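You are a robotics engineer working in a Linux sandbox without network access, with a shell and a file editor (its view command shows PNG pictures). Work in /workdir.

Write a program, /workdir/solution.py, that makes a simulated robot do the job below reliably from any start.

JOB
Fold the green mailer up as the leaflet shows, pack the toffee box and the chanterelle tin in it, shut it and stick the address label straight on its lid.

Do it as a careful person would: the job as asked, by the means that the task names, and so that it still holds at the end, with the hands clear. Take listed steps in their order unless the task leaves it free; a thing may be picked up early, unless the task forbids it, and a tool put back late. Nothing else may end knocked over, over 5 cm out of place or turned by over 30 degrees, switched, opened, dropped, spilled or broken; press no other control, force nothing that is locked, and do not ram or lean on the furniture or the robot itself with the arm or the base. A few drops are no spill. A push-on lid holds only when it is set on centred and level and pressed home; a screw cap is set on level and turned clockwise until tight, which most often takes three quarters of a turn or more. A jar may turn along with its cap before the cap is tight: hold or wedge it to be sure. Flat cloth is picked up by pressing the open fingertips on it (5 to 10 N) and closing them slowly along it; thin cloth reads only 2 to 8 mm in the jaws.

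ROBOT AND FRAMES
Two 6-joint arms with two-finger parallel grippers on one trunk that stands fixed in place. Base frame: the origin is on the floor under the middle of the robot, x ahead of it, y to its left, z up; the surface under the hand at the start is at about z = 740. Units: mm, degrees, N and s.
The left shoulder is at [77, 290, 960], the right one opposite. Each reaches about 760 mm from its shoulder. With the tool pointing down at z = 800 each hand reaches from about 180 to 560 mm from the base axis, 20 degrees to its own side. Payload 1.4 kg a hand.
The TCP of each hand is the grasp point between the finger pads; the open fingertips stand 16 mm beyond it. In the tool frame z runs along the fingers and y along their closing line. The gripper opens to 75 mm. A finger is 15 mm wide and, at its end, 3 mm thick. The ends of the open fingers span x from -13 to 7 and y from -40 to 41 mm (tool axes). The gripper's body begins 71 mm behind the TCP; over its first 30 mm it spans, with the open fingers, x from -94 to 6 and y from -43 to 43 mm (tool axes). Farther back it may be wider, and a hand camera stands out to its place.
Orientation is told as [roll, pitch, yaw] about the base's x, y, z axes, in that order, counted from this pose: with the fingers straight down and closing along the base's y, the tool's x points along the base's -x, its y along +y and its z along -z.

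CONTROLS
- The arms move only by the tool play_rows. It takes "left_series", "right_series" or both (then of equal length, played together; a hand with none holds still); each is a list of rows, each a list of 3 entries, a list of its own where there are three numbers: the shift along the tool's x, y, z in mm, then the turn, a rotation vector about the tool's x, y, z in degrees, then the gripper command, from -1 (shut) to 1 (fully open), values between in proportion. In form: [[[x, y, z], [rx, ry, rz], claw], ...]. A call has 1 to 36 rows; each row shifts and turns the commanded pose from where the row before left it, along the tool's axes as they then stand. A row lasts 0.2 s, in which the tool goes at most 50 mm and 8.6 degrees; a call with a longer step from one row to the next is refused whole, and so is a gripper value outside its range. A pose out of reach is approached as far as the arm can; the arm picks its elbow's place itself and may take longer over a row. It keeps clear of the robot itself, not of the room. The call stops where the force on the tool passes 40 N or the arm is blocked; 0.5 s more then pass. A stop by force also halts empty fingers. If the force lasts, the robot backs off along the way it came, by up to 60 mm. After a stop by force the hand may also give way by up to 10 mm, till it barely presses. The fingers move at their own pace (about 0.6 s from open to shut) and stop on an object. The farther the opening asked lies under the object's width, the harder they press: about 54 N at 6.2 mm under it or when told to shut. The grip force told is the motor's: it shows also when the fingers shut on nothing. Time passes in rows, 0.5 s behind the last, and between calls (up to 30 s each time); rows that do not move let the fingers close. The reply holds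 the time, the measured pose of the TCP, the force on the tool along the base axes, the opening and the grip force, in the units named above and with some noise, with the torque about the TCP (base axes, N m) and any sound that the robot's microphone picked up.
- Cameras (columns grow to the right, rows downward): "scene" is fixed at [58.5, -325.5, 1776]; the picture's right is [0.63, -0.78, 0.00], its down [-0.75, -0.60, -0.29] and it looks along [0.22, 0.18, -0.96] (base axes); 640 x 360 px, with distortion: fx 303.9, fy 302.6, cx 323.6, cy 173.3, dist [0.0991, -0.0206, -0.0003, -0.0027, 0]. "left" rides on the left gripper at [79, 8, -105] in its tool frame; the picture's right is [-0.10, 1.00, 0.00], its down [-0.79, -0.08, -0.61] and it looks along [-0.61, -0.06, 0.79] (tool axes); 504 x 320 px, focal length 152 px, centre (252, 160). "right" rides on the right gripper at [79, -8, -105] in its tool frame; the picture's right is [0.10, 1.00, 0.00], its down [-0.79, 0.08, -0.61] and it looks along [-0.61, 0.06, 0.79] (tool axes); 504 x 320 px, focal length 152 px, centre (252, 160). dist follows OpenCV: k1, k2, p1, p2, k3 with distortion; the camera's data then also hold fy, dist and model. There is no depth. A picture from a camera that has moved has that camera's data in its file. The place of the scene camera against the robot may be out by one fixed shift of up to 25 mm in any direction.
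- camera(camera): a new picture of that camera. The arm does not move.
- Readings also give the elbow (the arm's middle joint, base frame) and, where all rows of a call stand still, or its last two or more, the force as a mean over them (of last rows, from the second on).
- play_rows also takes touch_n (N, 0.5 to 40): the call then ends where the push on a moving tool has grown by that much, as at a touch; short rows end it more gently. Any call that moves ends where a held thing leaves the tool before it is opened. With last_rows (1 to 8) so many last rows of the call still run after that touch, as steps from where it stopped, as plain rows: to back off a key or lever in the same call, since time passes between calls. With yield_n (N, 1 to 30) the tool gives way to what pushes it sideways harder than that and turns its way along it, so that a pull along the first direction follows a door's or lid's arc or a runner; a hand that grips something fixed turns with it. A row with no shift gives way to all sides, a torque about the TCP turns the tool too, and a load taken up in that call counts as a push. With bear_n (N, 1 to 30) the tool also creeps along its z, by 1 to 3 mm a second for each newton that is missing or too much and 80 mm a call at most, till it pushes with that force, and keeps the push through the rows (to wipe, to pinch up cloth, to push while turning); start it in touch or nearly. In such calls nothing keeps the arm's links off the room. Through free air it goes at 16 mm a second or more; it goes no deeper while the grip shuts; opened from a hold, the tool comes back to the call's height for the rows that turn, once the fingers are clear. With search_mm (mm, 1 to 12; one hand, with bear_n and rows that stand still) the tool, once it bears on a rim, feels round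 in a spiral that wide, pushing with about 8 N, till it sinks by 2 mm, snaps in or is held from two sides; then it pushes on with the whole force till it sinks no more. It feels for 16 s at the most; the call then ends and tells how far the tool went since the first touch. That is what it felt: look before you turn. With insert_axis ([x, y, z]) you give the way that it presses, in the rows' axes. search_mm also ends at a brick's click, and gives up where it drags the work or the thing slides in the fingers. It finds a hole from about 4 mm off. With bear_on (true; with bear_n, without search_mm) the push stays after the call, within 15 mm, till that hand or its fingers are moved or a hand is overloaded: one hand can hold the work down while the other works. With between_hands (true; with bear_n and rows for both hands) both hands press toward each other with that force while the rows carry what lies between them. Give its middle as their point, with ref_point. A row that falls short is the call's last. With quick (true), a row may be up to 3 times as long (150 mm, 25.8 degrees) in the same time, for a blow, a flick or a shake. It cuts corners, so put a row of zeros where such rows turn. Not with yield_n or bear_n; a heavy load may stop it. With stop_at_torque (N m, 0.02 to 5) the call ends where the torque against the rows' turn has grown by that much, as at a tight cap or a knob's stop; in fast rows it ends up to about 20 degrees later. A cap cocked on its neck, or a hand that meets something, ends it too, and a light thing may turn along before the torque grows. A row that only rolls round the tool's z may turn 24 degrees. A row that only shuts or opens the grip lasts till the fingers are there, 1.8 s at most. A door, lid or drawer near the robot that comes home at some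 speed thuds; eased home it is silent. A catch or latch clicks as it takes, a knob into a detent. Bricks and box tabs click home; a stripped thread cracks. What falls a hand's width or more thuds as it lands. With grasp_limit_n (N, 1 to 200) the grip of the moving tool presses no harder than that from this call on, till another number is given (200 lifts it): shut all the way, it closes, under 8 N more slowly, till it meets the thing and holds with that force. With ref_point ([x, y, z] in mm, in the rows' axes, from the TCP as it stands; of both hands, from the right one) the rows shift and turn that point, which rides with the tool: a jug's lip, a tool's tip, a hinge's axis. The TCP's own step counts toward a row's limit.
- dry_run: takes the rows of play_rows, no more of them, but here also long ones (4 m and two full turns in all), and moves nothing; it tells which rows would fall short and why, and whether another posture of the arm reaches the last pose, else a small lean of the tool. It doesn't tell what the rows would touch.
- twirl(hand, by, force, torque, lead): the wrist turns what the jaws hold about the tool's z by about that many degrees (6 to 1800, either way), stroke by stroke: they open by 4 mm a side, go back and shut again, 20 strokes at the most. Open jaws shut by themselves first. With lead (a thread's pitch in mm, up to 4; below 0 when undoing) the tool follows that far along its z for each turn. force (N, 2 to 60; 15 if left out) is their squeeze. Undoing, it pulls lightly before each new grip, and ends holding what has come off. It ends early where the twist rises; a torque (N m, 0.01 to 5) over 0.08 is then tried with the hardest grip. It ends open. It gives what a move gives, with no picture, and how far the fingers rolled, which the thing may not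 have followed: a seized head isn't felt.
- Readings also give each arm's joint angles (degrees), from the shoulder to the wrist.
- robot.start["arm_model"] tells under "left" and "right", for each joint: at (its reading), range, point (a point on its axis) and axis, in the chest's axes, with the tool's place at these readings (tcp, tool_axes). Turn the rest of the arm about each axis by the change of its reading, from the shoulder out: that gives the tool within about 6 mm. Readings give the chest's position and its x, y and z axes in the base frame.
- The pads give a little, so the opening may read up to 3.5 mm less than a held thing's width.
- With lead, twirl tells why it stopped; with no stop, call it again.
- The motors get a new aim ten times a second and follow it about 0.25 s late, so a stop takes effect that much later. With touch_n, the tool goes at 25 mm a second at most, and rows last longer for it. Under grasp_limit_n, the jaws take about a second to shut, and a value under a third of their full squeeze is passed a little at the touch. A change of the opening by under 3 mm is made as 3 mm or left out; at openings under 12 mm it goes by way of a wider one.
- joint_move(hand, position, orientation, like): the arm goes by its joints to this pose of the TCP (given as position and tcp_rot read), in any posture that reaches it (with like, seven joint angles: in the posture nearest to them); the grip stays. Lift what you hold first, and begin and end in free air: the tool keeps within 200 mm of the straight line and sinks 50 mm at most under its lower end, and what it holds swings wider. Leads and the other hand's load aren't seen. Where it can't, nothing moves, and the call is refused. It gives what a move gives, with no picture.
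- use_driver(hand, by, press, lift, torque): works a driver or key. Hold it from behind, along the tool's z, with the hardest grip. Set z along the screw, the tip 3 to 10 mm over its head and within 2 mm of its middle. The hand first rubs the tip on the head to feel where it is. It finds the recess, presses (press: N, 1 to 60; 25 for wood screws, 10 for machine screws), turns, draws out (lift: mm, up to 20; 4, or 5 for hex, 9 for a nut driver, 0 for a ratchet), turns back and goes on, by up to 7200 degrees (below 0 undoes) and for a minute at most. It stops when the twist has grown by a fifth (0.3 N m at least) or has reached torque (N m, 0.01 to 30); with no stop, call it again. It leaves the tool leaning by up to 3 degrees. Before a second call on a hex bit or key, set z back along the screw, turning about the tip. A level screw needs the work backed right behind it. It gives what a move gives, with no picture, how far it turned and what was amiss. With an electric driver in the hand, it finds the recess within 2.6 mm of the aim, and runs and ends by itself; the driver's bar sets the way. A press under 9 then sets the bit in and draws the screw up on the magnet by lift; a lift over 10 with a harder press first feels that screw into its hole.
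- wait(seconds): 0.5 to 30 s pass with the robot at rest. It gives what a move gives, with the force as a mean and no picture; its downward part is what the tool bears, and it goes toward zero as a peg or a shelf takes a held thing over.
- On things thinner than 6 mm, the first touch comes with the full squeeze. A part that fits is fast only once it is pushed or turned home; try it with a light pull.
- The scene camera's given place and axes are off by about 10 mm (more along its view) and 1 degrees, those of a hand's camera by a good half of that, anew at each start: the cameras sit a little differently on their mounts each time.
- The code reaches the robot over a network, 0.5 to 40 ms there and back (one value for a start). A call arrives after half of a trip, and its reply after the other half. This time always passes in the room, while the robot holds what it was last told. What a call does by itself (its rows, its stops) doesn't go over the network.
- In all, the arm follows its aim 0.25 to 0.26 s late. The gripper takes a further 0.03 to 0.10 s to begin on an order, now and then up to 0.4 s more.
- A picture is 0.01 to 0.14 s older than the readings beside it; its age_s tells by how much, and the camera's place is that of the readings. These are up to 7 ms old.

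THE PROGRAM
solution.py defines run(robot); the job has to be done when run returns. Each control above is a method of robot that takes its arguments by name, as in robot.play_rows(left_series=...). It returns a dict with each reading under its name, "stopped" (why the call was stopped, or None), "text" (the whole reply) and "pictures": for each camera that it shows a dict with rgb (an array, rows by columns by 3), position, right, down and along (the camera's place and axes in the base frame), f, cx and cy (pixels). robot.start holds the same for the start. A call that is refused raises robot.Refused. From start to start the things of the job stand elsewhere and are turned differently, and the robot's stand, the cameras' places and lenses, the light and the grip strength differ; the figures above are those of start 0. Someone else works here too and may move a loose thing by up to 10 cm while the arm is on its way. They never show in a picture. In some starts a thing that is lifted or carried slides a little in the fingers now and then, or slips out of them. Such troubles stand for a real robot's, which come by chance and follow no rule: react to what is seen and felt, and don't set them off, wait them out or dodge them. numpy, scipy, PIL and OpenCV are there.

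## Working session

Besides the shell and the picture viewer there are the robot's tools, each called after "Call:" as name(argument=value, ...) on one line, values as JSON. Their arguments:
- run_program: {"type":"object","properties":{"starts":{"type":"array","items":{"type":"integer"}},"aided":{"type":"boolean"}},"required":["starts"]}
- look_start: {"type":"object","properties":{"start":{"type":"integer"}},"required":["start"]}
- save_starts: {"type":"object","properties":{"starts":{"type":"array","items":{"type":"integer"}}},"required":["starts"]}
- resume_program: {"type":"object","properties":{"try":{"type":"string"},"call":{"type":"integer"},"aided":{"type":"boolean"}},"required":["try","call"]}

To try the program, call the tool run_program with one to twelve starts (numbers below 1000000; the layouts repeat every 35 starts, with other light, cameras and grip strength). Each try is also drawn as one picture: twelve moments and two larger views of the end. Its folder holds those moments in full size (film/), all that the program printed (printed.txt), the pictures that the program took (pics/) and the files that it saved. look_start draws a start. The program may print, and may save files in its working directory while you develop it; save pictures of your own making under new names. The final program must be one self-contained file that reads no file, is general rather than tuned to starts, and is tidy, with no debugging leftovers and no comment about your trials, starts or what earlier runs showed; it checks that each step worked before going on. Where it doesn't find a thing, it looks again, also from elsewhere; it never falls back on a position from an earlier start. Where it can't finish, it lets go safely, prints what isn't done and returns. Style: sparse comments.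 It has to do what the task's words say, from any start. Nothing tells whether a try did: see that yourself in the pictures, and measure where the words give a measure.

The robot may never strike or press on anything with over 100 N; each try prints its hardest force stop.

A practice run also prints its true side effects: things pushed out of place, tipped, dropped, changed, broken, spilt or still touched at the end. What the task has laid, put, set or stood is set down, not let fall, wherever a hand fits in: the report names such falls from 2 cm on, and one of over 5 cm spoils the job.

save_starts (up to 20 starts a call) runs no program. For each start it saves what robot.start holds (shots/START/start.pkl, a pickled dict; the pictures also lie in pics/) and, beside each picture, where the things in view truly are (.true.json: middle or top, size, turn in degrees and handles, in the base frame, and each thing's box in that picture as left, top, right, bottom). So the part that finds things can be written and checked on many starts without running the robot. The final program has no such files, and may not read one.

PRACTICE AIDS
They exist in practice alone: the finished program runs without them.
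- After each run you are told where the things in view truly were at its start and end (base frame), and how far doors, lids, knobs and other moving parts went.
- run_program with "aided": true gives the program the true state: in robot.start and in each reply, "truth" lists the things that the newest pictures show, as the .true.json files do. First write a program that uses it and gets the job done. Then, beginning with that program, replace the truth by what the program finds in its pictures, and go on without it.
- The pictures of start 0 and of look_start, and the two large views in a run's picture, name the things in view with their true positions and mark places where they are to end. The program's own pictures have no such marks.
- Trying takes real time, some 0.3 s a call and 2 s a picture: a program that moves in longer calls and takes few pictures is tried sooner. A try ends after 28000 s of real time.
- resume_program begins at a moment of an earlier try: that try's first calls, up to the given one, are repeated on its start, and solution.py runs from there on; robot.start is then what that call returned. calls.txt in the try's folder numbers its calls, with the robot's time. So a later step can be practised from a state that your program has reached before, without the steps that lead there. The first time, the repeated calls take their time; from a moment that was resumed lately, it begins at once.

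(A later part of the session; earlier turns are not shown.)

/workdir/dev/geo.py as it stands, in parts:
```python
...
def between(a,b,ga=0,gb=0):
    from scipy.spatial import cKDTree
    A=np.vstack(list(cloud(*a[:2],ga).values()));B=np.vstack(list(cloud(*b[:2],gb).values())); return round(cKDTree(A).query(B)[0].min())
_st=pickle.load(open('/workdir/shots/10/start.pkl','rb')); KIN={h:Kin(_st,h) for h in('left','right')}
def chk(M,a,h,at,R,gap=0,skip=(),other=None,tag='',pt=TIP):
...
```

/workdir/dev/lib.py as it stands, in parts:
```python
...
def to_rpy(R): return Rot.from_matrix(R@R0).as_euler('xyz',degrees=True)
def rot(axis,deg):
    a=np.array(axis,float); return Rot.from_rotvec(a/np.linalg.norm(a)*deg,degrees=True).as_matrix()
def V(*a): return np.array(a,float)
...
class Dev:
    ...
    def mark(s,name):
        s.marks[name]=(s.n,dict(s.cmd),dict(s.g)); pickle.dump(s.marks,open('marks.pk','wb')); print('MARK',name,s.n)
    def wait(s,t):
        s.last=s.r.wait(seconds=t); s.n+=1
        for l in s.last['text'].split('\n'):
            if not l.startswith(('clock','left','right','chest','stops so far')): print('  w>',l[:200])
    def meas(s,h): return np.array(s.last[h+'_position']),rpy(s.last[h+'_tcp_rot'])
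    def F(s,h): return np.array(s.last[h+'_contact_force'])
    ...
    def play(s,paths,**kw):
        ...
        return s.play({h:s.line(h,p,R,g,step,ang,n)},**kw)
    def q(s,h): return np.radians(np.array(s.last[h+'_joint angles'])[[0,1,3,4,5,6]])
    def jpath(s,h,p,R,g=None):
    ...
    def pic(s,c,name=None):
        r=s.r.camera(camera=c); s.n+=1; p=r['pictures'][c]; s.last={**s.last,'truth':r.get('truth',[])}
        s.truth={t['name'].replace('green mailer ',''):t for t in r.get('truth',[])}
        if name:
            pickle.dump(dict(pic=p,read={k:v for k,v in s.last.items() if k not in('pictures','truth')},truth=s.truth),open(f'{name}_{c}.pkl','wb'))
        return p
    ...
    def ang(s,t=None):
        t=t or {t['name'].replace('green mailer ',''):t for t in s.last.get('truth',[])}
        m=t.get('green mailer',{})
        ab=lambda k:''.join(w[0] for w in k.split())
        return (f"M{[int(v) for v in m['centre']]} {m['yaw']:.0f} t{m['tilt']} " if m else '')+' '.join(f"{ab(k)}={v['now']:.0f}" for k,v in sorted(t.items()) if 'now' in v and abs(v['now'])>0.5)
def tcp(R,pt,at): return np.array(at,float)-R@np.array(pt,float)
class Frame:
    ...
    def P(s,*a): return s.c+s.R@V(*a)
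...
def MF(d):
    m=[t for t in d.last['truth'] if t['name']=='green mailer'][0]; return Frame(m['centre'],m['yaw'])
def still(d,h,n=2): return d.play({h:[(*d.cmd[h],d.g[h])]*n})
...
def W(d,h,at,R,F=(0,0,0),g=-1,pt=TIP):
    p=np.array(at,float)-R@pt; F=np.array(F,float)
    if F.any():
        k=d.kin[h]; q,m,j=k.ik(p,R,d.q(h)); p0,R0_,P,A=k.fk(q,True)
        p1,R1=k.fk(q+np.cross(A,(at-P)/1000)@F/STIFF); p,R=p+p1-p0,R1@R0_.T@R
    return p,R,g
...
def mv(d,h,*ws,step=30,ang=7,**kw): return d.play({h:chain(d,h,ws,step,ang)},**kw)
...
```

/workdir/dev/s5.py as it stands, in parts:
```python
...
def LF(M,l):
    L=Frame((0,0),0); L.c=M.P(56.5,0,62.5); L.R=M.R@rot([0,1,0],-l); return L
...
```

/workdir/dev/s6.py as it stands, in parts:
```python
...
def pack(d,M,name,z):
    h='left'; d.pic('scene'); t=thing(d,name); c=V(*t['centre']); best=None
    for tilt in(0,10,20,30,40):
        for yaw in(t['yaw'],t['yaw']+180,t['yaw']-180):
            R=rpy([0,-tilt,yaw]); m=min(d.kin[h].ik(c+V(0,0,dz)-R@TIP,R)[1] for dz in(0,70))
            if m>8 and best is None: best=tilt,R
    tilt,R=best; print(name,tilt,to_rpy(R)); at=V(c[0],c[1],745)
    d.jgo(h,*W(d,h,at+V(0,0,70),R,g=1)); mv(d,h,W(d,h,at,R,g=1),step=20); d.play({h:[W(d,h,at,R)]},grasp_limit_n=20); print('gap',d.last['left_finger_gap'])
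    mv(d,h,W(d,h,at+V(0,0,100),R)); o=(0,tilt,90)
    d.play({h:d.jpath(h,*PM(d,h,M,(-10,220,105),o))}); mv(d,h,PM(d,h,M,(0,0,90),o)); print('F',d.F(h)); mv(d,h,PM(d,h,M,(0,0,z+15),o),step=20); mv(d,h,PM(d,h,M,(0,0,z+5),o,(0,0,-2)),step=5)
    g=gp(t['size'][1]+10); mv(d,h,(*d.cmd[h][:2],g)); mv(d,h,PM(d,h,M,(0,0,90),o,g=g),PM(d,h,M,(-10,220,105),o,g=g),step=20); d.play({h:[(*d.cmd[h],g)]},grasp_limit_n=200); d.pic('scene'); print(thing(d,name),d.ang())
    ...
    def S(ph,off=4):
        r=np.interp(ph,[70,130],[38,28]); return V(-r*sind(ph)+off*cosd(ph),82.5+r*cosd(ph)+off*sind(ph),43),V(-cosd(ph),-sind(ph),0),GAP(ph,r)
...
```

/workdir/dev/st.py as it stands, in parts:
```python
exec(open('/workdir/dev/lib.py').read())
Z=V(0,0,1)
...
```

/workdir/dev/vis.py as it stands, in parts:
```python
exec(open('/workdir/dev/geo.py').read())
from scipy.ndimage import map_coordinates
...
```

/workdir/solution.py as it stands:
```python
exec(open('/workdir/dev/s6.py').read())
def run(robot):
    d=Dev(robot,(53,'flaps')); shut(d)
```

```bash
cd /workdir; cat > /tmp/k.py <<'E'
exec(open('/workdir/dev/s6.py').read())
M=Frame((406,-30),-88); a=dict(fw=90,bw=90,low=90,row=90,lwt=90,rwt=90,liw=90,riw=90,lfe=90,rfe=90,lbe=90,rbe=90,llw=100,rlw=100,tf=105)
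for l in (0,30,45,55,62,70):
    a['l']=l
    o=chk(M,a,'left',(-53,22,50),M.R@ori('left',32,35,90),12,skip=('fw',))
    L=LF(M,l); at=M.R.T@(L.P(4,-5,np.interp(l,[20,60],[80,58]))-M.c)
    chk(M,a,'right',at,M.R@ori('right',np.interp(l,[0,45],[-8,-8]),np.interp(l,[0,80],[55,45]),90),0,other=o,tag=l)
E
python3 /tmp/k.py
```

```text
 l [-53.  22.  50.] ik 42 J3 {} 
0 r [ 61.  -5. 142.] ik 34 J5 {'tip:l': -1, 'tip:tf': 15, 'fing:l': -1, 'fing:tf': -1, 'plate:l': 8, 'plate:tf': 8} hands 96
 l [-53.  22.  50.] ik 42 J3 {'plate:tf': 11} 
30 r [ 23.  -5. 129.] ik 38 J5 {'tip:l': -1, 'fing:l': 1, 'fing:tf': 6} hands 62
 l [-53.  22.  50.] ik 42 J3 {'fing:tf': 6, 'plate:tf': 12} 
45 r [ 12.  -5. 112.] ik 40 J5 {'tip:l': -1, 'fing:l': 2} hands 47
 l [-53.  22.  50.] ik 42 J3 {'tip:tf': 10, 'fing:tf': -1, 'plate:l': 10, 'plate:tf': 9} 
55 r [  9.  -5. 101.] ik 42 J5 {'tip:l': -1, 'fing:l': 4} hands 39
 l [-53.  22.  50.] ik 42 J3 {'tip:tf': -1, 'fing:l': 13, 'fing:tf': -1, 'plate:l': 10, 'plate:tf': 10} 
62 r [ 7. -5. 93.] ik 42 J5 {'tip:l': -1, 'fing:l': 5} hands 34
 l [-53.  22.  50.] ik 42 J3 {'tip:tf': -1, 'fing:l': 7, 'fing:tf': -1} 
70 r [ 3. -5. 86.] ik 43 J5 {'tip:l': -1, 'fing:l': 6} hands 28
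```

```bash
cd /workdir; cat >> dev/s6.py <<'E'
def shut(d):
    M=MF(d); H='left'; h='right'; o=(32,35,90)
    G=lambda v,u,z,gap:PM(d,H,M,(v,u,z),o,g=gp(gap))
    A=lambda l,N:(lambda L:W(d,h,L.P(4,-5,np.interp(l,[20,60,70,85],[80,58,58,85])),M.R@ori(h,-12,np.interp(l,[0,80],[55,45]),90),L.R@V(-N,0,0)))(LF(M,l))
    d.play({H:d.jpath(H,*G(-95,70,120,40)),h:d.jpath(h,*PM(d,h,M,(100,130,190),(-5,55,90)))}); mv(d,H,G(-72,40,80,36),G(-54,22,50,36),step=15); mv(d,H,G(-53,22,50,14)); tm(d,H,M,'straddle')
    mv(d,h,A(-15,0),step=20)
    for l in(10,30,45,55,62,69): mv(d,h,A(l,3),step=10); tm(d,h,M,l)
    print(between(d.meas(H),d.meas(h),12,0)); d.pic('scene','in')
    mv(d,H,G(-70,40,80,14),G(-100,80,120,14),step=10); tm(d,h,M,'out')
    for l in(78,85,90): mv(d,h,A(l,3),step=10); tm(d,h,M,l)
    mv(d,h,A(90,12),step=5); d.wait(3); tm(d,h,M); mv(d,h,up(d,h,100),step=10); mv(d,H,PM(d,H,M,(-85,140,120),(15,45,90))); d.wait(10); d.pic('scene','shut'); tm(d,h,M); d.mark('shut')
E
```

```text
(no output)
```

Call:
resume_program(try="053_start10", call=191, aided=true)

```text
start 10: the program crashed; ended at 386 s after 0 calls; force stops 0; side effects: none; picture: runs/055_start10/film.png
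truly, at the start (base frame, mm): green mailer middle [448.0, 16.0, 741.0], turned -179.0 degrees; toffee box middle [595.0, 214.0, 749.0], turned -37.0 degrees; green mailer inside top [448.0, 12.0, 743.0], turned -179.0 degrees; chanterelle tin middle [458.0, 313.0, 749.0], turned -46.0 degrees; address label middle [569.0, -438.0, 815.0], turned -77.0 degrees; green mailer right back ear middle [334.0, -70.0, 741.0], turned to 0.0 degrees (shut 90.0, open 0.0); green mailer right lid wing middle [345.0, -158.0, 741.0], turned to 0.0 degrees (shut 90.0, open 0.0); green mailer right outer wall middle [324.0, 15.0, 741.0], turned to -0.0 degrees (shut 90.0, open 0.0); green mailer right wall top middle [290.0, 15.0, 741.0], turned to -0.0 degrees (shut 90.0, open 0.0); green mailer right inner wall middle [256.0, 14.0, 741.0], turned to -0.0 degrees (shut 90.0, open 0.0); green mailer back wall middle [448.0, -71.0, 741.0], turned to -0.0 degrees (shut 90.0, open 0.0); green mailer lid middle [449.0, -156.0, 741.0], turned to -0.0 degrees (shut 90.0, open 0.0); green mailer right front ear middle [332.0, 101.0, 741.0], turned to -0.0 degrees (shut 90.0, open 0.0); green mailer tuck flap middle [450.0, -238.0, 741.0], turned to -0.0 degrees (shut 90.0, open 0.0); green mailer front wall middle [447.0, 103.0, 741.0], turned to 0.0 degrees (shut 90.0, open 0.0); green mailer left lid wing middle [554.0, -156.0, 741.0], turned to 0.0 degrees (shut 90.0, open 0.0)
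truly, at the end (base frame, mm): chanterelle tin middle [408.0, -28.0, 770.0], turned -82.0 degrees; address label middle [569.0, -438.0, 815.0], turned -77.0 degrees; green mailer right lid wing middle [446.0, -105.0, 856.0], turned to 99.7 degrees (shut 90.0, open 0.0); green mailer left lid wing middle [428.0, 49.0, 856.0], turned to 103.6 degrees (shut 90.0, open 0.0); green mailer right wall top middle [419.0, -120.0, 803.0], turned to 84.0 degrees (shut 90.0, open 0.0); green mailer left wall top middle [398.0, 59.0, 803.0], turned to 87.4 degrees (shut 90.0, open 0.0); green mailer right outer wall middle [419.0, -123.0, 772.0], turned to 89.5 degrees (shut 90.0, open 0.0); green mailer right inner wall middle [418.0, -116.0, 773.0], turned to 95.3 degrees (shut 90.0, open 0.0); green mailer left outer wall middle [398.0, 63.0, 772.0], turned to 89.5 degrees (shut 90.0, open 0.0); green mailer left inner wall middle [398.0, 56.0, 773.0], turned to 91.9 degrees (shut 90.0, open 0.0); green mailer right back ear middle [499.0, -119.0, 771.0], turned to -69.6 degrees (shut 90.0, open 0.0); green mailer tuck flap middle [428.0, -28.0, 906.0], turned to 96.6 degrees (shut 90.0, open 0.0); green mailer lid middle [459.0, -24.0, 857.0], turned to 4.3 degrees (shut 90.0, open 0.0); green mailer back wall middle [464.0, -24.0, 772.0], turned to 90.8 degrees (shut 90.0, open 0.0); green mailer front wall middle [352.0, -37.0, 772.0], turned to 89.5 degrees (shut 90.0, open 0.0); label feeder middle [594.0, -432.0, 777.0], turned -77.0 degrees
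truly, parts that move: green mailer right back ear turns from 90 (shut) to 0 (open) degrees: 0 at the start, -69.6 to 0 on the way, -69.6 at the end; green mailer right lid wing turns from 90 (shut) to 0 (open) degrees: 0 at the start, 0 to 99.7 on the way, 99.7 at the end; green mailer right outer wall turns from 90 (shut) to 0 (open) degrees: -0 at the start, -0 to 89.5 on the way, 89.5 at the end; green mailer right wall top turns from 90 (shut) to 0 (open) degrees: -0 at the start, -0 to 84 on the way, 84 at the end; green mailer right inner wall turns from 90 (shut) to 0 (open) degrees: -0 at the start, -0 to 95.3 on the way, 95.3 at the end; green mailer back wall turns from 90 (shut) to 0 (open) degrees: -0 at the start, -0 to 90.8 on the way, 90.8 at the end; green mailer lid turns from 90 (shut) to 0 (open) degrees: -0 at the start, -0 to 4.3 on the way, 4.3 at the end; green mailer right front ear turns from 90 (shut) to 0 (open) degrees: -0 at the start, -0 to -0 on the way, -0 at the end
Traceback (most recent call last):
  File "solution.py", line 3, in run
    d=Dev(robot,(53,'flaps')); shut(d)
                               ~~~~^^^
  File "<string>", line 64, in shut
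  File "<string>", line 104, in MF
IndexError: list index out of range
```

```bash
cd /workdir; sed -i "s/shut(d)$/d.pic('scene'); shut(d)/" solution.py; cat solution.py
```

```text
exec(open('/workdir/dev/s6.py').read())
def run(robot):
    d=Dev(robot,(53,'flaps')); d.pic('scene'); shut(d)
```

Call:
resume_program(try="053_start10", call=191, aided=true)

```text
start 10: the program crashed; ended at 386 s after 1 calls; force stops 0; side effects: none; picture: runs/056_start10/film.png
truly, at the start (base frame, mm): green mailer middle [448.0, 16.0, 741.0], turned -179.0 degrees; toffee box middle [595.0, 214.0, 749.0], turned -37.0 degrees; green mailer inside top [448.0, 12.0, 743.0], turned -179.0 degrees; chanterelle tin middle [458.0, 313.0, 749.0], turned -46.0 degrees; address label middle [569.0, -438.0, 815.0], turned -77.0 degrees; green mailer right back ear middle [334.0, -70.0, 741.0], turned to 0.0 degrees (shut 90.0, open 0.0); green mailer right lid wing middle [345.0, -158.0, 741.0], turned to 0.0 degrees (shut 90.0, open 0.0); green mailer right outer wall middle [324.0, 15.0, 741.0], turned to -0.0 degrees (shut 90.0, open 0.0); green mailer right wall top middle [290.0, 15.0, 741.0], turned to -0.0 degrees (shut 90.0, open 0.0); green mailer right inner wall middle [256.0, 14.0, 741.0], turned to -0.0 degrees (shut 90.0, open 0.0); green mailer back wall middle [448.0, -71.0, 741.0], turned to -0.0 degrees (shut 90.0, open 0.0); green mailer lid middle [449.0, -156.0, 741.0], turned to -0.0 degrees (shut 90.0, open 0.0); green mailer right front ear middle [332.0, 101.0, 741.0], turned to -0.0 degrees (shut 90.0, open 0.0); green mailer tuck flap middle [450.0, -238.0, 741.0], turned to -0.0 degrees (shut 90.0, open 0.0); green mailer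 front wall middle [447.0, 103.0, 741.0], turned to 0.0 degrees (shut 90.0, open 0.0); green mailer left lid wing middle [554.0, -156.0, 741.0], turned to 0.0 degrees (shut 90.0, open 0.0)
truly, at the end (base frame, mm): chanterelle tin middle [408.0, -28.0, 770.0], turned -82.0 degrees; address label middle [569.0, -438.0, 815.0], turned -77.0 degrees; green mailer right lid wing middle [446.0, -105.0, 856.0], turned to 99.7 degrees (shut 90.0, open 0.0); green mailer left lid wing middle [428.0, 49.0, 856.0], turned to 103.6 degrees (shut 90.0, open 0.0); green mailer right wall top middle [419.0, -120.0, 803.0], turned to 84.0 degrees (shut 90.0, open 0.0); green mailer left wall top middle [398.0, 59.0, 803.0], turned to 87.4 degrees (shut 90.0, open 0.0); green mailer right outer wall middle [419.0, -123.0, 772.0], turned to 89.5 degrees (shut 90.0, open 0.0); green mailer right inner wall middle [418.0, -116.0, 773.0], turned to 95.3 degrees (shut 90.0, open 0.0); green mailer left outer wall middle [398.0, 63.0, 772.0], turned to 89.5 degrees (shut 90.0, open 0.0); green mailer left inner wall middle [398.0, 56.0, 773.0], turned to 91.9 degrees (shut 90.0, open 0.0); green mailer right back ear middle [499.0, -119.0, 771.0], turned to -69.6 degrees (shut 90.0, open 0.0); green mailer tuck flap middle [428.0, -28.0, 906.0], turned to 96.6 degrees (shut 90.0, open 0.0); green mailer lid middle [459.0, -24.0, 857.0], turned to 4.3 degrees (shut 90.0, open 0.0); green mailer back wall middle [464.0, -24.0, 772.0], turned to 90.8 degrees (shut 90.0, open 0.0); green mailer front wall middle [352.0, -37.0, 772.0], turned to 89.5 degrees (shut 90.0, open 0.0); label feeder middle [594.0, -432.0, 777.0], turned -77.0 degrees
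truly, parts that move: green mailer right back ear turns from 90 (shut) to 0 (open) degrees: 0 at the start, -69.6 to 0 on the way, -69.6 at the end; green mailer right lid wing turns from 90 (shut) to 0 (open) degrees: 0 at the start, 0 to 99.7 on the way, 99.7 at the end; green mailer right outer wall turns from 90 (shut) to 0 (open) degrees: -0 at the start, -0 to 89.5 on the way, 89.5 at the end; green mailer right wall top turns from 90 (shut) to 0 (open) degrees: -0 at the start, -0 to 84 on the way, 84 at the end; green mailer right inner wall turns from 90 (shut) to 0 (open) degrees: -0 at the start, -0 to 95.3 on the way, 95.3 at the end; green mailer back wall turns from 90 (shut) to 0 (open) degrees: -0 at the start, -0 to 90.8 on the way, 90.8 at the end; green mailer lid turns from 90 (shut) to 0 (open) degrees: -0 at the start, -0 to 4.3 on the way, 4.3 at the end; green mailer right front ear turns from 90 (shut) to 0 (open) degrees: -0 at the start, -0 to -0 on the way, -0 at the end
Traceback (most recent call last):
  File "solution.py", line 3, in run
    d=Dev(robot,(53,'flaps')); d.pic('scene'); shut(d)
                                               ~~~~^^^
  File "<string>", line 64, in shut
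  File "<string>", line 104, in MF
IndexError: list index out of range
```

```bash
cd /workdir; python3 - <<'E'
s=open('dev/lib.py').read()
s=s.replace("""    m=[t for t in d.last['truth'] if t['name']=='green mailer'][0]; return Frame(m['centre'],m['yaw'])""","""    for c in (None,'left','right','scene'):
        if c: d.pic(c)
        t={t['name'].replace('green mailer ',''):t for t in d.last.get('truth',[])}
        if 'green mailer' in t: m=t['green mailer']; return Frame(m['centre'],m['yaw'])
        for k,v,s in (('back wall',56.5,1),('front wall',-56.5,-1)):
            if k in t:
                yaw=np.degrees(np.arctan2(s*t[k]['axis'][1],s*t[k]['axis'][0])); F=Frame((0,0),yaw); return Frame(V(*t[k]['pivot'])-F.R[:,0]*v,yaw)""")
open('dev/lib.py','w').write(s)
E
```

```text
(no output)
```

Call:
resume_program(try="053_start10", call=191, aided=true)

```text
start 10: the program crashed; ended at 388 s after 2 calls; force stops 0; side effects: none; picture: runs/057_start10/film.png
truly, at the start (base frame, mm): green mailer middle [448.0, 16.0, 741.0], turned -179.0 degrees; toffee box middle [595.0, 214.0, 749.0], turned -37.0 degrees; green mailer inside top [448.0, 12.0, 743.0], turned -179.0 degrees; chanterelle tin middle [458.0, 313.0, 749.0], turned -46.0 degrees; address label middle [569.0, -438.0, 815.0], turned -77.0 degrees; green mailer right back ear middle [334.0, -70.0, 741.0], turned to 0.0 degrees (shut 90.0, open 0.0); green mailer right lid wing middle [345.0, -158.0, 741.0], turned to 0.0 degrees (shut 90.0, open 0.0); green mailer right outer wall middle [324.0, 15.0, 741.0], turned to -0.0 degrees (shut 90.0, open 0.0); green mailer right wall top middle [290.0, 15.0, 741.0], turned to -0.0 degrees (shut 90.0, open 0.0); green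 mailer right inner wall middle [256.0, 14.0, 741.0], turned to -0.0 degrees (shut 90.0, open 0.0); green mailer back wall middle [448.0, -71.0, 741.0], turned to -0.0 degrees (shut 90.0, open 0.0); green mailer lid middle [449.0, -156.0, 741.0], turned to -0.0 degrees (shut 90.0, open 0.0); green mailer right front ear middle [332.0, 101.0, 741.0], turned to -0.0 degrees (shut 90.0, open 0.0); green mailer tuck flap middle [450.0, -238.0, 741.0], turned to -0.0 degrees (shut 90.0, open 0.0); green mailer front wall middle [447.0, 103.0, 741.0], turned to 0.0 degrees (shut 90.0, open 0.0); green mailer left lid wing middle [554.0, -156.0, 741.0], turned to 0.0 degrees (shut 90.0, open 0.0)
truly, at the end (base frame, mm): green mailer middle [408.0, -30.0, 741.0], turned -83.0 degrees; chanterelle tin middle [408.0, -28.0, 770.0], turned -82.0 degrees; address label middle [569.0, -438.0, 815.0], turned -77.0 degrees; green mailer left wall top middle [398.0, 59.0, 803.0], turned to 87.4 degrees (shut 90.0, open 0.0); green mailer left lid wing middle [428.0, 49.0, 856.0], turned to 103.6 degrees (shut 90.0, open 0.0); green mailer left outer wall middle [398.0, 63.0, 772.0], turned to 89.5 degrees (shut 90.0, open 0.0); green mailer front wall middle [352.0, -37.0, 772.0], turned to 89.5 degrees (shut 90.0, open 0.0); green mailer right lid wing middle [446.0, -105.0, 856.0], turned to 99.7 degrees (shut 90.0, open 0.0); green mailer tuck flap middle [428.0, -28.0, 906.0], turned to 96.6 degrees (shut 90.0, open 0.0); green mailer lid middle [459.0, -24.0, 857.0], turned to 4.3 degrees (shut 90.0, open 0.0); green mailer right back ear middle [499.0, -119.0, 771.0], turned to -69.6 degrees (shut 90.0, open 0.0); green mailer right wall top middle [419.0, -120.0, 803.0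], turned to 84.0 degrees (shut 90.0, open 0.0); green mailer back wall middle [464.0, -24.0, 772.0], turned to 90.8 degrees (shut 90.0, open 0.0); green mailer right outer wall middle [419.0, -123.0, 772.0], turned to 89.5 degrees (shut 90.0, open 0.0); green mailer right inner wall middle [418.0, -116.0, 773.0], turned to 95.3 degrees (shut 90.0, open 0.0); label feeder middle [594.0, -432.0, 777.0], turned -77.0 degrees
truly, parts that move: green mailer right back ear turns from 90 (shut) to 0 (open) degrees: 0 at the start, -69.6 to 0 on the way, -69.6 at the end; green mailer right lid wing turns from 90 (shut) to 0 (open) degrees: 0 at the start, 0 to 99.7 on the way, 99.7 at the end; green mailer right outer wall turns from 90 (shut) to 0 (open) degrees: -0 at the start, -0 to 89.5 on the way, 89.5 at the end; green mailer right wall top turns from 90 (shut) to 0 (open) degrees: -0 at the start, -0 to 84 on the way, 84 at the end; green mailer right inner wall turns from 90 (shut) to 0 (open) degrees: -0 at the start, -0 to 95.3 on the way, 95.3 at the end; green mailer back wall turns from 90 (shut) to 0 (open) degrees: -0 at the start, -0 to 90.8 on the way, 90.8 at the end; green mailer lid turns from 90 (shut) to 0 (open) degrees: -0 at the start, -0 to 4.3 on the way, 4.3 at the end; green mailer right front ear turns from 90 (shut) to 0 (open) degrees: -0 at the start, -0 to -0 on the way, -0 at the end
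  unreachable right [ 526.1 -159.9  940.4] [  5.  -54.9  94.3] -17.264462263981592 4
  > 193 ['right hand out of reach, approached as far as the arm can: row 6 (row 6: joint 4 at its end (1 is at the shoulder); short by 3.0 mm and 2.0 degrees)']
Traceback (most recent call last):
  File "solution.py", line 3, in run
    d=Dev(robot,(53,'flaps')); d.pic('scene'); shut(d)
                                               ~~~~^^^
  File "<string>", line 67, in shut
  File "<string>", line 57, in play
RuntimeError: short
```

```bash
cd /workdir; cat > dev/mock.py <<'E'
# kinematic stand-in: python3 dev/mock.py x y yaw   (runs solution.py, reports unreachable rows and close hands)
import sys,os; os.makedirs('/tmp/mock',exist_ok=True); os.chdir('/tmp/mock')
G={}; exec(open('/workdir/dev/geo.py').read(),G); globals().update({k:G[k] for k in('np','Rot','pickle','KIN','rpy','to_rpy','between','V')})
class Mock:
    def __init__(s,M):
        s.truth=[dict(name='green mailer',centre=[M[0],M[1],741],yaw=M[2],tilt=0)]+[dict(name='green mailer '+n,now=20) for n in('lid','tuck flap','front wall','back wall','left lid wing','right lid wing')]
        st=pickle.load(open('/workdir/shots/10/start.pkl','rb')); s.st=st; s.pose={h:(np.array(st[h+'_position']),rpy(st[h+'_tcp_rot'])) for h in KIN}; s.q={h:KIN[h].q0 for h in KIN}; s.gap={h:75 for h in KIN}; s.n=0; s.start=s.reply()
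    def reply(s):
        r=dict(s.st,stopped=None,text='',truth=s.truth)
        for h in KIN: r.update({h+'_position':s.pose[h][0],h+'_tcp_rot':to_rpy(s.pose[h][1]),h+'_finger_gap':s.gap[h],h+'_joint angles':np.insert(np.degrees(s.q[h]),2,0)})
        return r
    def camera(s,camera): s.n+=1; return s.reply()
    def wait(s,seconds): s.n+=1; return s.reply()
    def play_rows(s,left_series=None,right_series=None,**kw):
        s.n+=1; S={h:x for h,x in(('left',left_series),('right',right_series)) if x}; bad={}; near=99
        for i in range(max(map(len,S.values()))):
            for h,x in S.items():
                p,R=s.pose[h]; t,w,g=x[i]; assert np.linalg.norm(t)<=50 and np.linalg.norm(w)<=8.6,(s.n,h,x[i])
                s.pose[h]=p+R@t,R@Rot.from_rotvec(w,degrees=True).as_matrix(); s.gap[h]=(g+1)*37.5; s.q[h],m,j=KIN[h].ik(*s.pose[h],s.q[h])
                if m<3 and m<bad.get(h,(99,))[0]: bad[h]=(round(m),'J%d'%j,s.pose[h][0].round(),to_rpy(s.pose[h][1]).round())
            if np.linalg.norm(s.pose['left'][0]-s.pose['right'][0])<300: near=min(near,between(s.pose['left'],s.pose['right'],s.gap['left'],s.gap['right']))
        if bad or near<32: print('!!',s.n,bad,'hands',near,file=sys.stderr)
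        return s.reply()
if __name__=='__main__':
    N={}; exec(open('/workdir/solution.py').read(),N); sys.stdout=open('/tmp/mock/out.txt','w'); r=Mock([float(a) for a in sys.argv[1:4]])
    init=N['Dev'].__init__
    def ini(s,robot,res=None):
        init(s,robot,res); robot.pose=dict(s.cmd); robot.n=s.n
        for h in KIN: robot.q[h]=KIN[h].ik(*s.cmd[h])[0]
        s.last=robot.reply()
    N['Dev'].__init__=ini; N['run'](r); print('ok',r.n,file=sys.stderr)
E
sed -i "s/PM(d,h,M,(100,130,190),(-5,55,90))/PM(d,h,M,(95,130,170),(15,55,90))/; s/M.R@ori(h,-12,np.interp/M.R@ori(h,np.interp(l,[-15,45],[5,-12]),np.interp/" dev/s6.py; python3 dev/mock.py 408 -30 -83
```

```text
!! 202 {} hands 31
ok 213
```

Call:
resume_program(try="053_start10", call=191, aided=true)

```text
start 10: the program ran to its end; ended at 424 s after 22 calls; force stops 0; side effects: none; picture: runs/058_start10/film.png
truly, at the start (base frame, mm): green mailer middle [448.0, 16.0, 741.0], turned -179.0 degrees; toffee box middle [595.0, 214.0, 749.0], turned -37.0 degrees; green mailer inside top [448.0, 12.0, 743.0], turned -179.0 degrees; chanterelle tin middle [458.0, 313.0, 749.0], turned -46.0 degrees; address label middle [569.0, -438.0, 815.0], turned -77.0 degrees; green mailer right back ear middle [334.0, -70.0, 741.0], turned to 0.0 degrees (shut 90.0, open 0.0); green mailer right lid wing middle [345.0, -158.0, 741.0], turned to 0.0 degrees (shut 90.0, open 0.0); green mailer right outer wall middle [324.0, 15.0, 741.0], turned to -0.0 degrees (shut 90.0, open 0.0); green mailer right wall top middle [290.0, 15.0, 741.0], turned to -0.0 degrees (shut 90.0, open 0.0); green mailer right inner wall middle [256.0, 14.0, 741.0], turned to -0.0 degrees (shut 90.0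, open 0.0); green mailer back wall middle [448.0, -71.0, 741.0], turned to -0.0 degrees (shut 90.0, open 0.0); green mailer lid middle [449.0, -156.0, 741.0], turned to -0.0 degrees (shut 90.0, open 0.0); green mailer right front ear middle [332.0, 101.0, 741.0], turned to -0.0 degrees (shut 90.0, open 0.0); green mailer tuck flap middle [450.0, -238.0, 741.0], turned to -0.0 degrees (shut 90.0, open 0.0); green mailer front wall middle [447.0, 103.0, 741.0], turned to 0.0 degrees (shut 90.0, open 0.0); green mailer left lid wing middle [554.0, -156.0, 741.0], turned to 0.0 degrees (shut 90.0, open 0.0)
truly, at the end (base frame, mm): green mailer middle [330.0, -22.0, 741.0], turned -104.0 degrees; toffee box middle [330.0, -22.0, 752.0], turned -102.0 degrees; chanterelle tin middle [333.0, -21.0, 770.0], turned -102.0 degrees; address label middle [569.0, -438.0, 815.0], turned -77.0 degrees; green mailer lid middle [372.0, -33.0, 856.0], turned to 11.9 degrees (shut 90.0, open 0.0); green mailer tuck flap middle [336.0, -24.0, 899.0], turned to 98.9 degrees (shut 90.0, open 0.0); green mailer right lid wing middle [331.0, -104.0, 852.0], turned to 99.3 degrees (shut 90.0, open 0.0); green mailer left lid wing middle [370.0, 47.0, 852.0], turned to 103.0 degrees (shut 90.0, open 0.0); green mailer left wall top middle [353.0, 65.0, 803.0], turned to 87.4 degrees (shut 90.0, open 0.0); green mailer left outer wall middle [354.0, 68.0, 772.0], turned to 89.6 degrees (shut 90.0, open 0.0); green mailer back wall middle [385.0, -36.0, 772.0], turned to 91.2 degrees (shut 90.0, open 0.0); green mailer right wall top middle [308.0, -110.0, 803.0], turned to 84.0 degrees (shut 90.0, open 0.0); green mailer right back ear middle [383.0, -138.0, 771.0], turned to -70.0 degrees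 (shut 90.0, open 0.0); green mailer right inner wall middle [309.0, -106.0, 773.0], turned to 95.3 degrees (shut 90.0, open 0.0); green mailer front wall middle [276.0, -8.0, 772.0], turned to 89.9 degrees (shut 90.0, open 0.0); green mailer right outer wall middle [307.0, -113.0, 772.0], turned to 89.5 degrees (shut 90.0, open 0.0)
truly, parts that move: green mailer right back ear turns from 90 (shut) to 0 (open) degrees: 0 at the start, -70 to 0 on the way, -70 at the end; green mailer right lid wing turns from 90 (shut) to 0 (open) degrees: 0 at the start, 0 to 99.7 on the way, 99.3 at the end; green mailer right outer wall turns from 90 (shut) to 0 (open) degrees: -0 at the start, -0 to 89.5 on the way, 89.5 at the end; green mailer right wall top turns from 90 (shut) to 0 (open) degrees: -0 at the start, -0 to 84 on the way, 84 at the end; green mailer right inner wall turns from 90 (shut) to 0 (open) degrees: -0 at the start, -0 to 95.3 on the way, 95.3 at the end; green mailer back wall turns from 90 (shut) to 0 (open) degrees: -0 at the start, -0 to 91.3 on the way, 91.2 at the end; green mailer lid turns from 90 (shut) to 0 (open) degrees: -0 at the start, -0 to 47.1 on the way, 11.9 at the end; green mailer right front ear turns from 90 (shut) to 0 (open) degrees: -0 at the start, -0 to -0 on the way, -0 at the end
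[195] straddle l tip [-51.  20.  49.] F [-2.  1.  1.] gap 13.9 bw=91 fw=90 liw=92 llw=104 low=90 lwt=87 l=4 rbe=-70 riw=95 rlw=100 row=90 rwt=84 tf=97
[197] 10 r tip [ 36.   8. 139.] F [ 5. -0. -0.] gap 0.0 bw=91 fw=90 liw=92 llw=103 low=90 lwt=87 l=17 rbe=-70 riw=95 rlw=100 row=90 rwt=84 tf=97
[198] 30 r tip [ 17.   7. 127.] F [3. 0. 1.] gap 0.0 bw=91 fw=90 liw=92 llw=103 low=90 lwt=87 l=32 rbe=-70 riw=95 rlw=100 row=90 rwt=84 tf=97
[199] 45 r tip [ 12.   6. 112.] F [-3.  1.  3.] gap 0.0 bw=91 fw=90 liw=92 llw=103 low=90 lwt=87 l=42 rbe=-70 riw=95 rlw=100 row=90 rwt=84 tf=97
[200] 55 r tip [ 17.   5. 104.] F [ 8. -2.  5.] gap 0.0 bw=91 fw=90 liw=92 llw=103 low=90 lwt=87 l=43 rbe=-70 riw=95 rlw=100 row=90 rwt=84 tf=98
[201] 62 r tip [18.  4. 97.] F [ 6. -0.  6.] gap 0.0 bw=91 fw=90 liw=92 llw=103 low=90 lwt=87 l=45 rbe=-70 riw=95 rlw=100 row=90 rwt=84 tf=102
[202] 69 r tip [19.  3. 94.] F [6. 2. 8.] gap 0.0 bw=91 fw=90 liw=92 llw=103 low=90 lwt=87 l=47 rbe=-70 riw=95 rlw=100 row=90 rwt=84 tf=103
43
[204] out r tip [ 5.  9. 87.] F [-1.  1.  2.] gap 0.0 M[366, -29, 741] -98 t0 bw=91 fw=90 liw=92 llw=103 lwt=87 l=16 rbe=-70 riw=95 rlw=99 row=90 rwt=84 tf=99
[205] 78 r tip [-14.  11.  78.] F [-2.  1.  0.] gap 0.0 M[346, -26, 741] -102 t0 bw=91 fw=90 liw=92 llw=103 lwt=87 l=14 rbe=-70 riw=95 rlw=99 row=90 rwt=84 tf=99
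[206] 85 r tip [-25.  10.  71.] F [4. 1. 0.] gap 0.0 M[334, -23, 741] -104 t0 bw=91 fw=90 liw=92 llw=103 lwt=87 l=15 rbe=-70 riw=95 rlw=99 row=90 rwt=84 tf=99
[207] 90 r tip [-25.   9.  65.] F [2. 1. 2.] gap 0.0 M[332, -23, 741] -104 t0 bw=91 fw=90 liw=92 llw=103 lwt=87 l=14 rbe=-70 riw=95 rlw=99 row=90 rwt=84 tf=99
[209]  r tip [-28.  20.  53.] F [ 1. -1.  0.] gap 0.0 M[331, -22, 741] -104 t0 bw=91 fw=90 liw=92 llw=103 lwt=87 l=12 rbe=-70 riw=95 rlw=99 row=90 rwt=84 tf=99
[213]  r tip [-29.  21. 152.] F [ 0.  1. -1.] gap 0.0 M[330, -22, 741] -104 t0 bw=91 fw=90 liw=92 llw=103 low=90 lwt=87 l=12 rbe=-70 riw=95 rlw=99 row=90 rwt=84 tf=99
MARK shut 213
```

```bash
cd /workdir; cat >> dev/s6.py <<'E'
def shut(d):
    M=MF(d); H='left'; h='right'
    G=lambda v,u,z,pitch=14,N=0:W(d,H,M.P(v,u,z),M.R@rot([1,0,0],-45)@ori(H,pitch,0,90),M.R@V(N,0,0))
    A=lambda l,N:(lambda L:W(d,h,L.P(4,0,np.interp(l,[20,55,70,85],[85,65,65,85])),M.R@ori(h,np.interp(l,[-15,45],[0,-12]),np.interp(l,[0,80],[55,45]),90),L.R@V(-N,0,0)))(LF(M,l))
    d.play({H:d.jpath(H,*G(-95,70,100)),h:d.jpath(h,*PM(d,h,M,(95,130,170),(15,55,90)))}); mv(d,H,G(-72,-20,18),G(-60,-20,15),step=15); tm(d,H,M,'stop')
    mv(d,h,A(-15,0),step=20)
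    for l in(10,30,45,57): mv(d,h,A(l,4),step=10); tm(d,h,M,l)
    mv(d,H,G(-66,-5,45),G(-62,10,84,22),step=10); tm(d,H,M,'up'); mv(d,H,G(-45,10,84,25),step=10); tm(d,H,M,'in')
    for l in(62,69): mv(d,h,A(l,4),step=10); tm(d,h,M,l)
    print(between(d.meas(H),d.meas(h),0,0)); d.pic('scene','in')
    mv(d,H,G(-70,20,84,22),G(-100,100,120),step=10); tm(d,h,M,'out')
    for l in(78,85,90): mv(d,h,A(l,3),step=10); tm(d,h,M,l)
    mv(d,h,A(90,12),step=5); d.wait(3); tm(d,h,M); mv(d,h,up(d,h,100),step=10); mv(d,H,PM(d,H,M,(-85,140,120),(15,45,90))); d.wait(10); d.pic('scene','shut'); tm(d,h,M); d.mark('shut')
E
python3 - <<'E'
s=open('/workdir/dev/lib.py').read()
s=s.replace("""        return (f"M{[int(v) for v in m['centre']]} {m['yaw']:.0f} t{m['tilt']} " if m else '')+' '.join(f"{ab(k)}={v['now']:.0f}" for k,v in sorted(t.items()) if 'now' in v and abs(v['now'])>0.5)""",
"""        if not m and 'axis' in t.get('back wall',{}): b=t['back wall']; m=dict(centre=V(*b['pivot'])+np.cross(b['axis'],[0,0,56.5]),yaw=np.degrees(np.arctan2(*b['axis'][1::-1])),tilt='?')
        return (f"M{[int(v) for v in m['centre']]} {m['yaw']:.0f} t{m['tilt']} " if m else '')+' '.join(f"{ab(k)}={v['now']:.0f}" for k,v in sorted(t.items()) if 'now' in v and abs(v['now'])>0.5 and ab(k) in getattr(s,'only',[ab(k)]))""")
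open('/workdir/dev/lib.py','w').write(s)
E
sed -i "s/d.pic('scene'); shut/d.only=['l','tf','llw','rlw']; d.pic('scene'); shut/" solution.py; python3 dev/mock.py 408 -30 -83; python3 -c "
exec(open('/workdir/dev/s6.py').read())
R=rot([1,0,0],-45)@ori('left',14,0,90); print(np.round(R*100), ori('left',14,45,90)*100)"
```

```text
[[ -0.  97.  24.]
 [ 71.  17. -69.]
 [-71.  17. -69.]] [[  7.1  98.2  17.4]
 [ 71.4   7.1 -69.6]
 [-69.6  17.4 -69.6]]!! 198 {} hands 25
!! 199 {} hands 21
!! 200 {} hands 18
!! 201 {} hands 10
!! 202 {} hands 6
!! 203 {} hands 3
!! 205 {} hands 7
ok 214
```

```bash
cd /workdir; python3 - <<'E'
s=open('/workdir/dev/s6.py').read()
i=s.rindex('def shut')
t=s[i:].replace("ori(h,np.interp(l,[-15,45],[0,-12]),np.interp(l,[0,80],[55,45]),90)","ori(h,0,45,0)").replace("(15,55,90)","(15,45,0)").replace("G(-72,-20,18),G(-60,-20,15)","G(-72,-10,18),G(-60,-10,15)").replace("G(-66,-5,45),G(-62,10,84,22)","G(-66,5,45),G(-62,25,84,25)").replace("G(-45,10,84,25)","G(-45,25,84,28)").replace("G(-70,20,84,22)","G(-70,35,84,28)").replace("L.P(4,0,","L.P(7,0,")
open('/workdir/dev/s6.py','w').write(s[:s.index('def shut')]+t)
E
python3 dev/mock.py 408 -30 -83;python3 dev/mock.py 420 -60 -90;python3 dev/mock.py 390 20 -95
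```

```text
!! 198 {} hands 30
!! 199 {} hands 28
ok 214
!! 198 {} hands 30
!! 199 {} hands 28
ok 214
!! 198 {} hands 30
!! 199 {} hands 28
ok 214
```

```bash
cd /workdir; for y in 15 30; do sed -i "s/ori(h,0,45,[0-9]*),L.R/ori(h,0,50,$y),L.R/" dev/s6.py; python3 dev/mock.py 408 -30 -83; done;  sed -i "s/ori(h,0,50,[0-9]*),L.R/ori(h,0,50,15),L.R/" dev/s6.py
```

```text
!! 198 {} hands 29
!! 199 {} hands 28
ok 214
!! 198 {} hands 29
!! 199 {} hands 28
ok 214
```

```bash
cd /workdir; python3 - <<'E'
s=open('/workdir/dev/s6.py').read()
s=s.replace("G=lambda v,u,z,pitch=14,N=0:W(d,H,M.P(v,u,z),M.R@rot([1,0,0],-45)@ori(H,pitch,0,90),M.R@V(N,0,0))","G=lambda v,u,z,pitch=0,N=0:W(d,H,M.P(v,u,z),M.R@rot([1,0,0],-40)@ori(H,28,0,90),M.R@V(N,0,0))")
s=s.replace("G(-72,-10,18),G(-60,-10,15)","G(-72,5,40),G(-60,5,35)").replace("G(-66,5,45),G(-62,25,84,25)","G(-68,10,55),G(-64,20,84)").replace("G(-45,25,84,28)","G(-45,20,84)")
open('/workdir/dev/s6.py','w').write(s)
E
python3 dev/mock.py 408 -30 -83
cat > /tmp/k.py <<'E'
exec(open('/workdir/dev/s6.py').read())
M=Frame((406,-30),-88); a=dict(fw=90,bw=90,low=90,row=90,lwt=90,rwt=90,liw=90,riw=90,lfe=90,rfe=90,lbe=90,rbe=90,llw=100,rlw=100,tf=98)
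for l,at in ((0,(-60,5,35)),(30,(-60,5,35)),(45,(-60,5,35)),(57,(-60,5,35)),(57,(-64,20,84)),(69,(-45,20,84))):
    a['l']=l; a['tf']=98 if l<60 else 125
    o=chk(M,a,'left',at,M.R@rot([1,0,0],-40)@ori('left',28,0,90),0)
    L=LF(M,l); at=M.R.T@(L.P(7,0,np.interp(l,[20,55],[85,65]))-M.c)
    chk(M,a,'right',at,M.R@ori('right',0,50,15),0,other=o,tag=l)
E
python3 /tmp/k.py
```

```text
 l [-60.   5.  35.] ik 40 J3 {'tip:fw': 0, 'fing:fw': 3} 
0 r [ 64.  -0. 148.] ik 40 J5 {'tip:l': -1, 'fing:l': -1, 'fing:tf': 0, 'fing:rlw': 14, 'plate:l': 7, 'plate:tf': 7, 'plate:rlw': 10} hands 99
 l [-60.   5.  35.] ik 40 J3 {'tip:fw': 0, 'fing:fw': 3, 'plate:tf': 13} 
30 r [ 23.  -0. 135.] ik 41 J5 {'tip:l': 0, 'fing:l': 3, 'fing:tf': 13} hands 70
 l [-60.   5.  35.] ik 40 J3 {'tip:fw': 0, 'fing:fw': 3, 'fing:tf': 14, 'plate:tf': 1} 
45 r [ 11.  -0. 117.] ik 41 J5 {'tip:l': 0, 'fing:l': 5} hands 60
 l [-60.   5.  35.] ik 40 J3 {'tip:fw': 0, 'fing:fw': 3, 'fing:tf': 6, 'plate:tf': 6} 
57 r [  6.  -0. 104.] ik 41 J5 {'tip:l': 1, 'fing:l': 6} hands 51
 l [-64.  20.  84.] ik 39 J3 {'tip:tf': 5, 'fing:tf': 11} 
57 r [  6.  -0. 104.] ik 41 J5 {'tip:l': 1, 'fing:l': 6} hands 64
 l [-45.  20.  84.] ik 41 J3 {'tip:l': 2, 'tip:tf': -1, 'fing:l': -1, 'fing:tf': -1} 
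69 r [-2. -0. 92.] ik 41 J5 {'tip:l': 1, 'fing:l': 7} hands 40ok 214
```

```bash
cd /workdir; sed -i "s/ori(H,28,0,90)/ori(H,36,0,90)/; s/G(-45,20,84)/G(-47,20,82)/; s/for l in(62,69)/for l in(62,67)/" dev/s6.py; python3 dev/mock.py 408 -30 -83
```

```text
ok 214
```

Call:
resume_program(try="053_start10", call=191, aided=true)

```text
start 10: the program ran to its end; ended at 428 s after 23 calls; force stops 0; side effects: none; picture: runs/059_start10/film.png
truly, at the start (base frame, mm): green mailer middle [448.0, 16.0, 741.0], turned -179.0 degrees; toffee box middle [595.0, 214.0, 749.0], turned -37.0 degrees; green mailer inside top [448.0, 12.0, 743.0], turned -179.0 degrees; chanterelle tin middle [458.0, 313.0, 749.0], turned -46.0 degrees; address label middle [569.0, -438.0, 815.0], turned -77.0 degrees; green mailer right back ear middle [334.0, -70.0, 741.0], turned to 0.0 degrees (shut 90.0, open 0.0); green mailer right lid wing middle [345.0, -158.0, 741.0], turned to 0.0 degrees (shut 90.0, open 0.0); green mailer right outer wall middle [324.0, 15.0, 741.0], turned to -0.0 degrees (shut 90.0, open 0.0); green mailer right wall top middle [290.0, 15.0, 741.0], turned to -0.0 degrees (shut 90.0, open 0.0); green mailer right inner wall middle [256.0, 14.0, 741.0], turned to -0.0 degrees (shut 90.0, open 0.0); green mailer back wall middle [448.0, -71.0, 741.0], turned to -0.0 degrees (shut 90.0, open 0.0); green mailer lid middle [449.0, -156.0, 741.0], turned to -0.0 degrees (shut 90.0, open 0.0); green mailer right front ear middle [332.0, 101.0, 741.0], turned to -0.0 degrees (shut 90.0, open 0.0); green mailer tuck flap middle [450.0, -238.0, 741.0], turned to -0.0 degrees (shut 90.0, open 0.0); green mailer front wall middle [447.0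, 103.0, 741.0], turned to 0.0 degrees (shut 90.0, open 0.0); green mailer left lid wing middle [554.0, -156.0, 741.0], turned to 0.0 degrees (shut 90.0, open 0.0)
truly, at the end (base frame, mm): green mailer middle [407.0, -31.0, 741.0], turned -83.0 degrees; chanterelle tin middle [407.0, -29.0, 770.0], turned -82.0 degrees; address label middle [569.0, -438.0, 815.0], turned -77.0 degrees; green mailer lid middle [407.0, -31.0, 801.0], turned to 89.9 degrees (shut 90.0, open 0.0); green mailer left wall top middle [397.0, 59.0, 803.0], turned to 87.4 degrees (shut 90.0, open 0.0); green mailer right wall top middle [417.0, -120.0, 803.0], turned to 84.0 degrees (shut 90.0, open 0.0); green mailer tuck flap middle [357.0, -36.0, 774.0], turned to 98.2 degrees (shut 90.0, open 0.0); green mailer front wall middle [351.0, -37.0, 772.0], turned to 89.4 degrees (shut 90.0, open 0.0); green mailer right lid wing middle [416.0, -108.0, 779.0], turned to 99.6 degrees (shut 90.0, open 0.0); green mailer left outer wall middle [396.0, 62.0, 772.0], turned to 89.6 degrees (shut 90.0, open 0.0); green mailer left inner wall middle [397.0, 55.0, 773.0], turned to 91.9 degrees (shut 90.0, open 0.0); green mailer left lid wing middle [398.0, 46.0, 779.0], turned to 103.3 degrees (shut 90.0, open 0.0); green mailer right inner wall middle [417.0, -116.0, 773.0], turned to 95.3 degrees (shut 90.0, open 0.0); green mailer right front ear middle [386.0, -124.0, 771.0], turned to 89.5 degrees (shut 90.0, open 0.0); green mailer right outer wall middle [418.0, -124.0, 772.0], turned to 89.5 degrees (shut 90.0, open 0.0); green mailer back wall middle [462.0, -24.0, 772.0], turned to 91.3 degrees (shut 90.0, open 0.0)
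truly, parts that move: green mailer right back ear turns from 90 (shut) to 0 (open) degrees: 0 at the start, -70 to 0 on the way, -70 at the end; green mailer right lid wing turns from 90 (shut) to 0 (open) degrees: 0 at the start, 0 to 99.7 on the way, 99.6 at the end; green mailer right outer wall turns from 90 (shut) to 0 (open) degrees: -0 at the start, -0 to 89.5 on the way, 89.5 at the end; green mailer right wall top turns from 90 (shut) to 0 (open) degrees: -0 at the start, -0 to 84 on the way, 84 at the end; green mailer right inner wall turns from 90 (shut) to 0 (open) degrees: -0 at the start, -0 to 95.3 on the way, 95.3 at the end; green mailer back wall turns from 90 (shut) to 0 (open) degrees: -0 at the start, -0 to 91.3 on the way, 91.3 at the end; green mailer lid turns from 90 (shut) to 0 (open) degrees: -0 at the start, -0 to 91.5 on the way, 89.9 at the end; green mailer right front ear turns from 90 (shut) to 0 (open) degrees: -0 at the start, -0 to 89.5 on the way, 89.5 at the end
[194] stop l tip [-57.   5.  32.] F [-1.  2.  2.] gap 0.0 M[409, -30, 741] -83 t? llw=104 l=4 rlw=100 tf=97
[196] 10 r tip [ 37.   3. 147.] F [ 7. -0.  1.] gap 0.0 M[408, -30, 742] -83 t? llw=103 l=16 rlw=100 tf=97
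[197] 30 r tip [ 16.   3. 132.] F [ 7. -0.  0.] gap 0.0 M[408, -30, 742] -83 t? llw=103 l=34 rlw=100 tf=97
[198] 45 r tip [  7.   4. 115.] F [1. 0. 2.] gap 0.0 M[408, -30, 741] -84 t? llw=103 l=48 rlw=100 tf=97
[199] 57 r tip [  3.   4. 102.] F [4. 0. 3.] gap 0.0 M[408, -30, 741] -84 t? llw=103 l=59 rlw=100 tf=97
[200] up l tip [-62.  19.  82.] F [ 1. -3. -2.] gap 0.0 M[408, -30, 741] -84 t? llw=103 l=59 rlw=100 tf=97
[201] in l tip [-48.  20.  78.] F [-2.  3.  2.] gap 0.0 M[408, -30, 741] -84 t? llw=103 l=59 rlw=100 tf=107
[202] 62 r tip [ 0.  4. 97.] F [7. 1. 1.] gap 0.0 M[408, -30, 741] -84 t? llw=103 l=64 rlw=100 tf=106
[203] 67 r tip [-2.  4. 93.] F [0. 1. 5.] gap 0.0 M[408, -30, 741] -84 t? llw=103 l=67 rlw=100 tf=106
45
[205] out r tip [-2.  4. 92.] F [ 4. -0.  1.] gap 0.0 M[408, -30, 741] -83 t0 llw=103 l=69 rlw=100 tf=104
[206] 78 r tip [-16.   3.  83.] F [ 6. -0. -0.] gap 0.0 M[408, -30, 741] -83 t0 llw=103 l=80 rlw=100 tf=98
[207] 85 r tip [-28.   3.  73.] F [3. 1. 2.] gap 0.0 M[407, -30, 741] -84 t0 llw=103 l=87 rlw=100 tf=98
[208] 90 r tip [-28.   3.  66.] F [ 4.  1. -0.] gap 0.0 M[407, -30, 741] -84 t0 llw=103 l=92 rlw=100 tf=98
[210]  r tip [-28.   5.  63.] F [2. 0. 7.] gap 0.0 M[407, -30, 741] -84 t0 llw=103 l=92 rlw=100 tf=98
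[214]  r tip [-29.   6. 163.] F [ 0.  0. -1.] gap 0.0 M[407, -30, 741] -84 t? llw=103 l=90 rlw=100 tf=98
MARK shut 214
```

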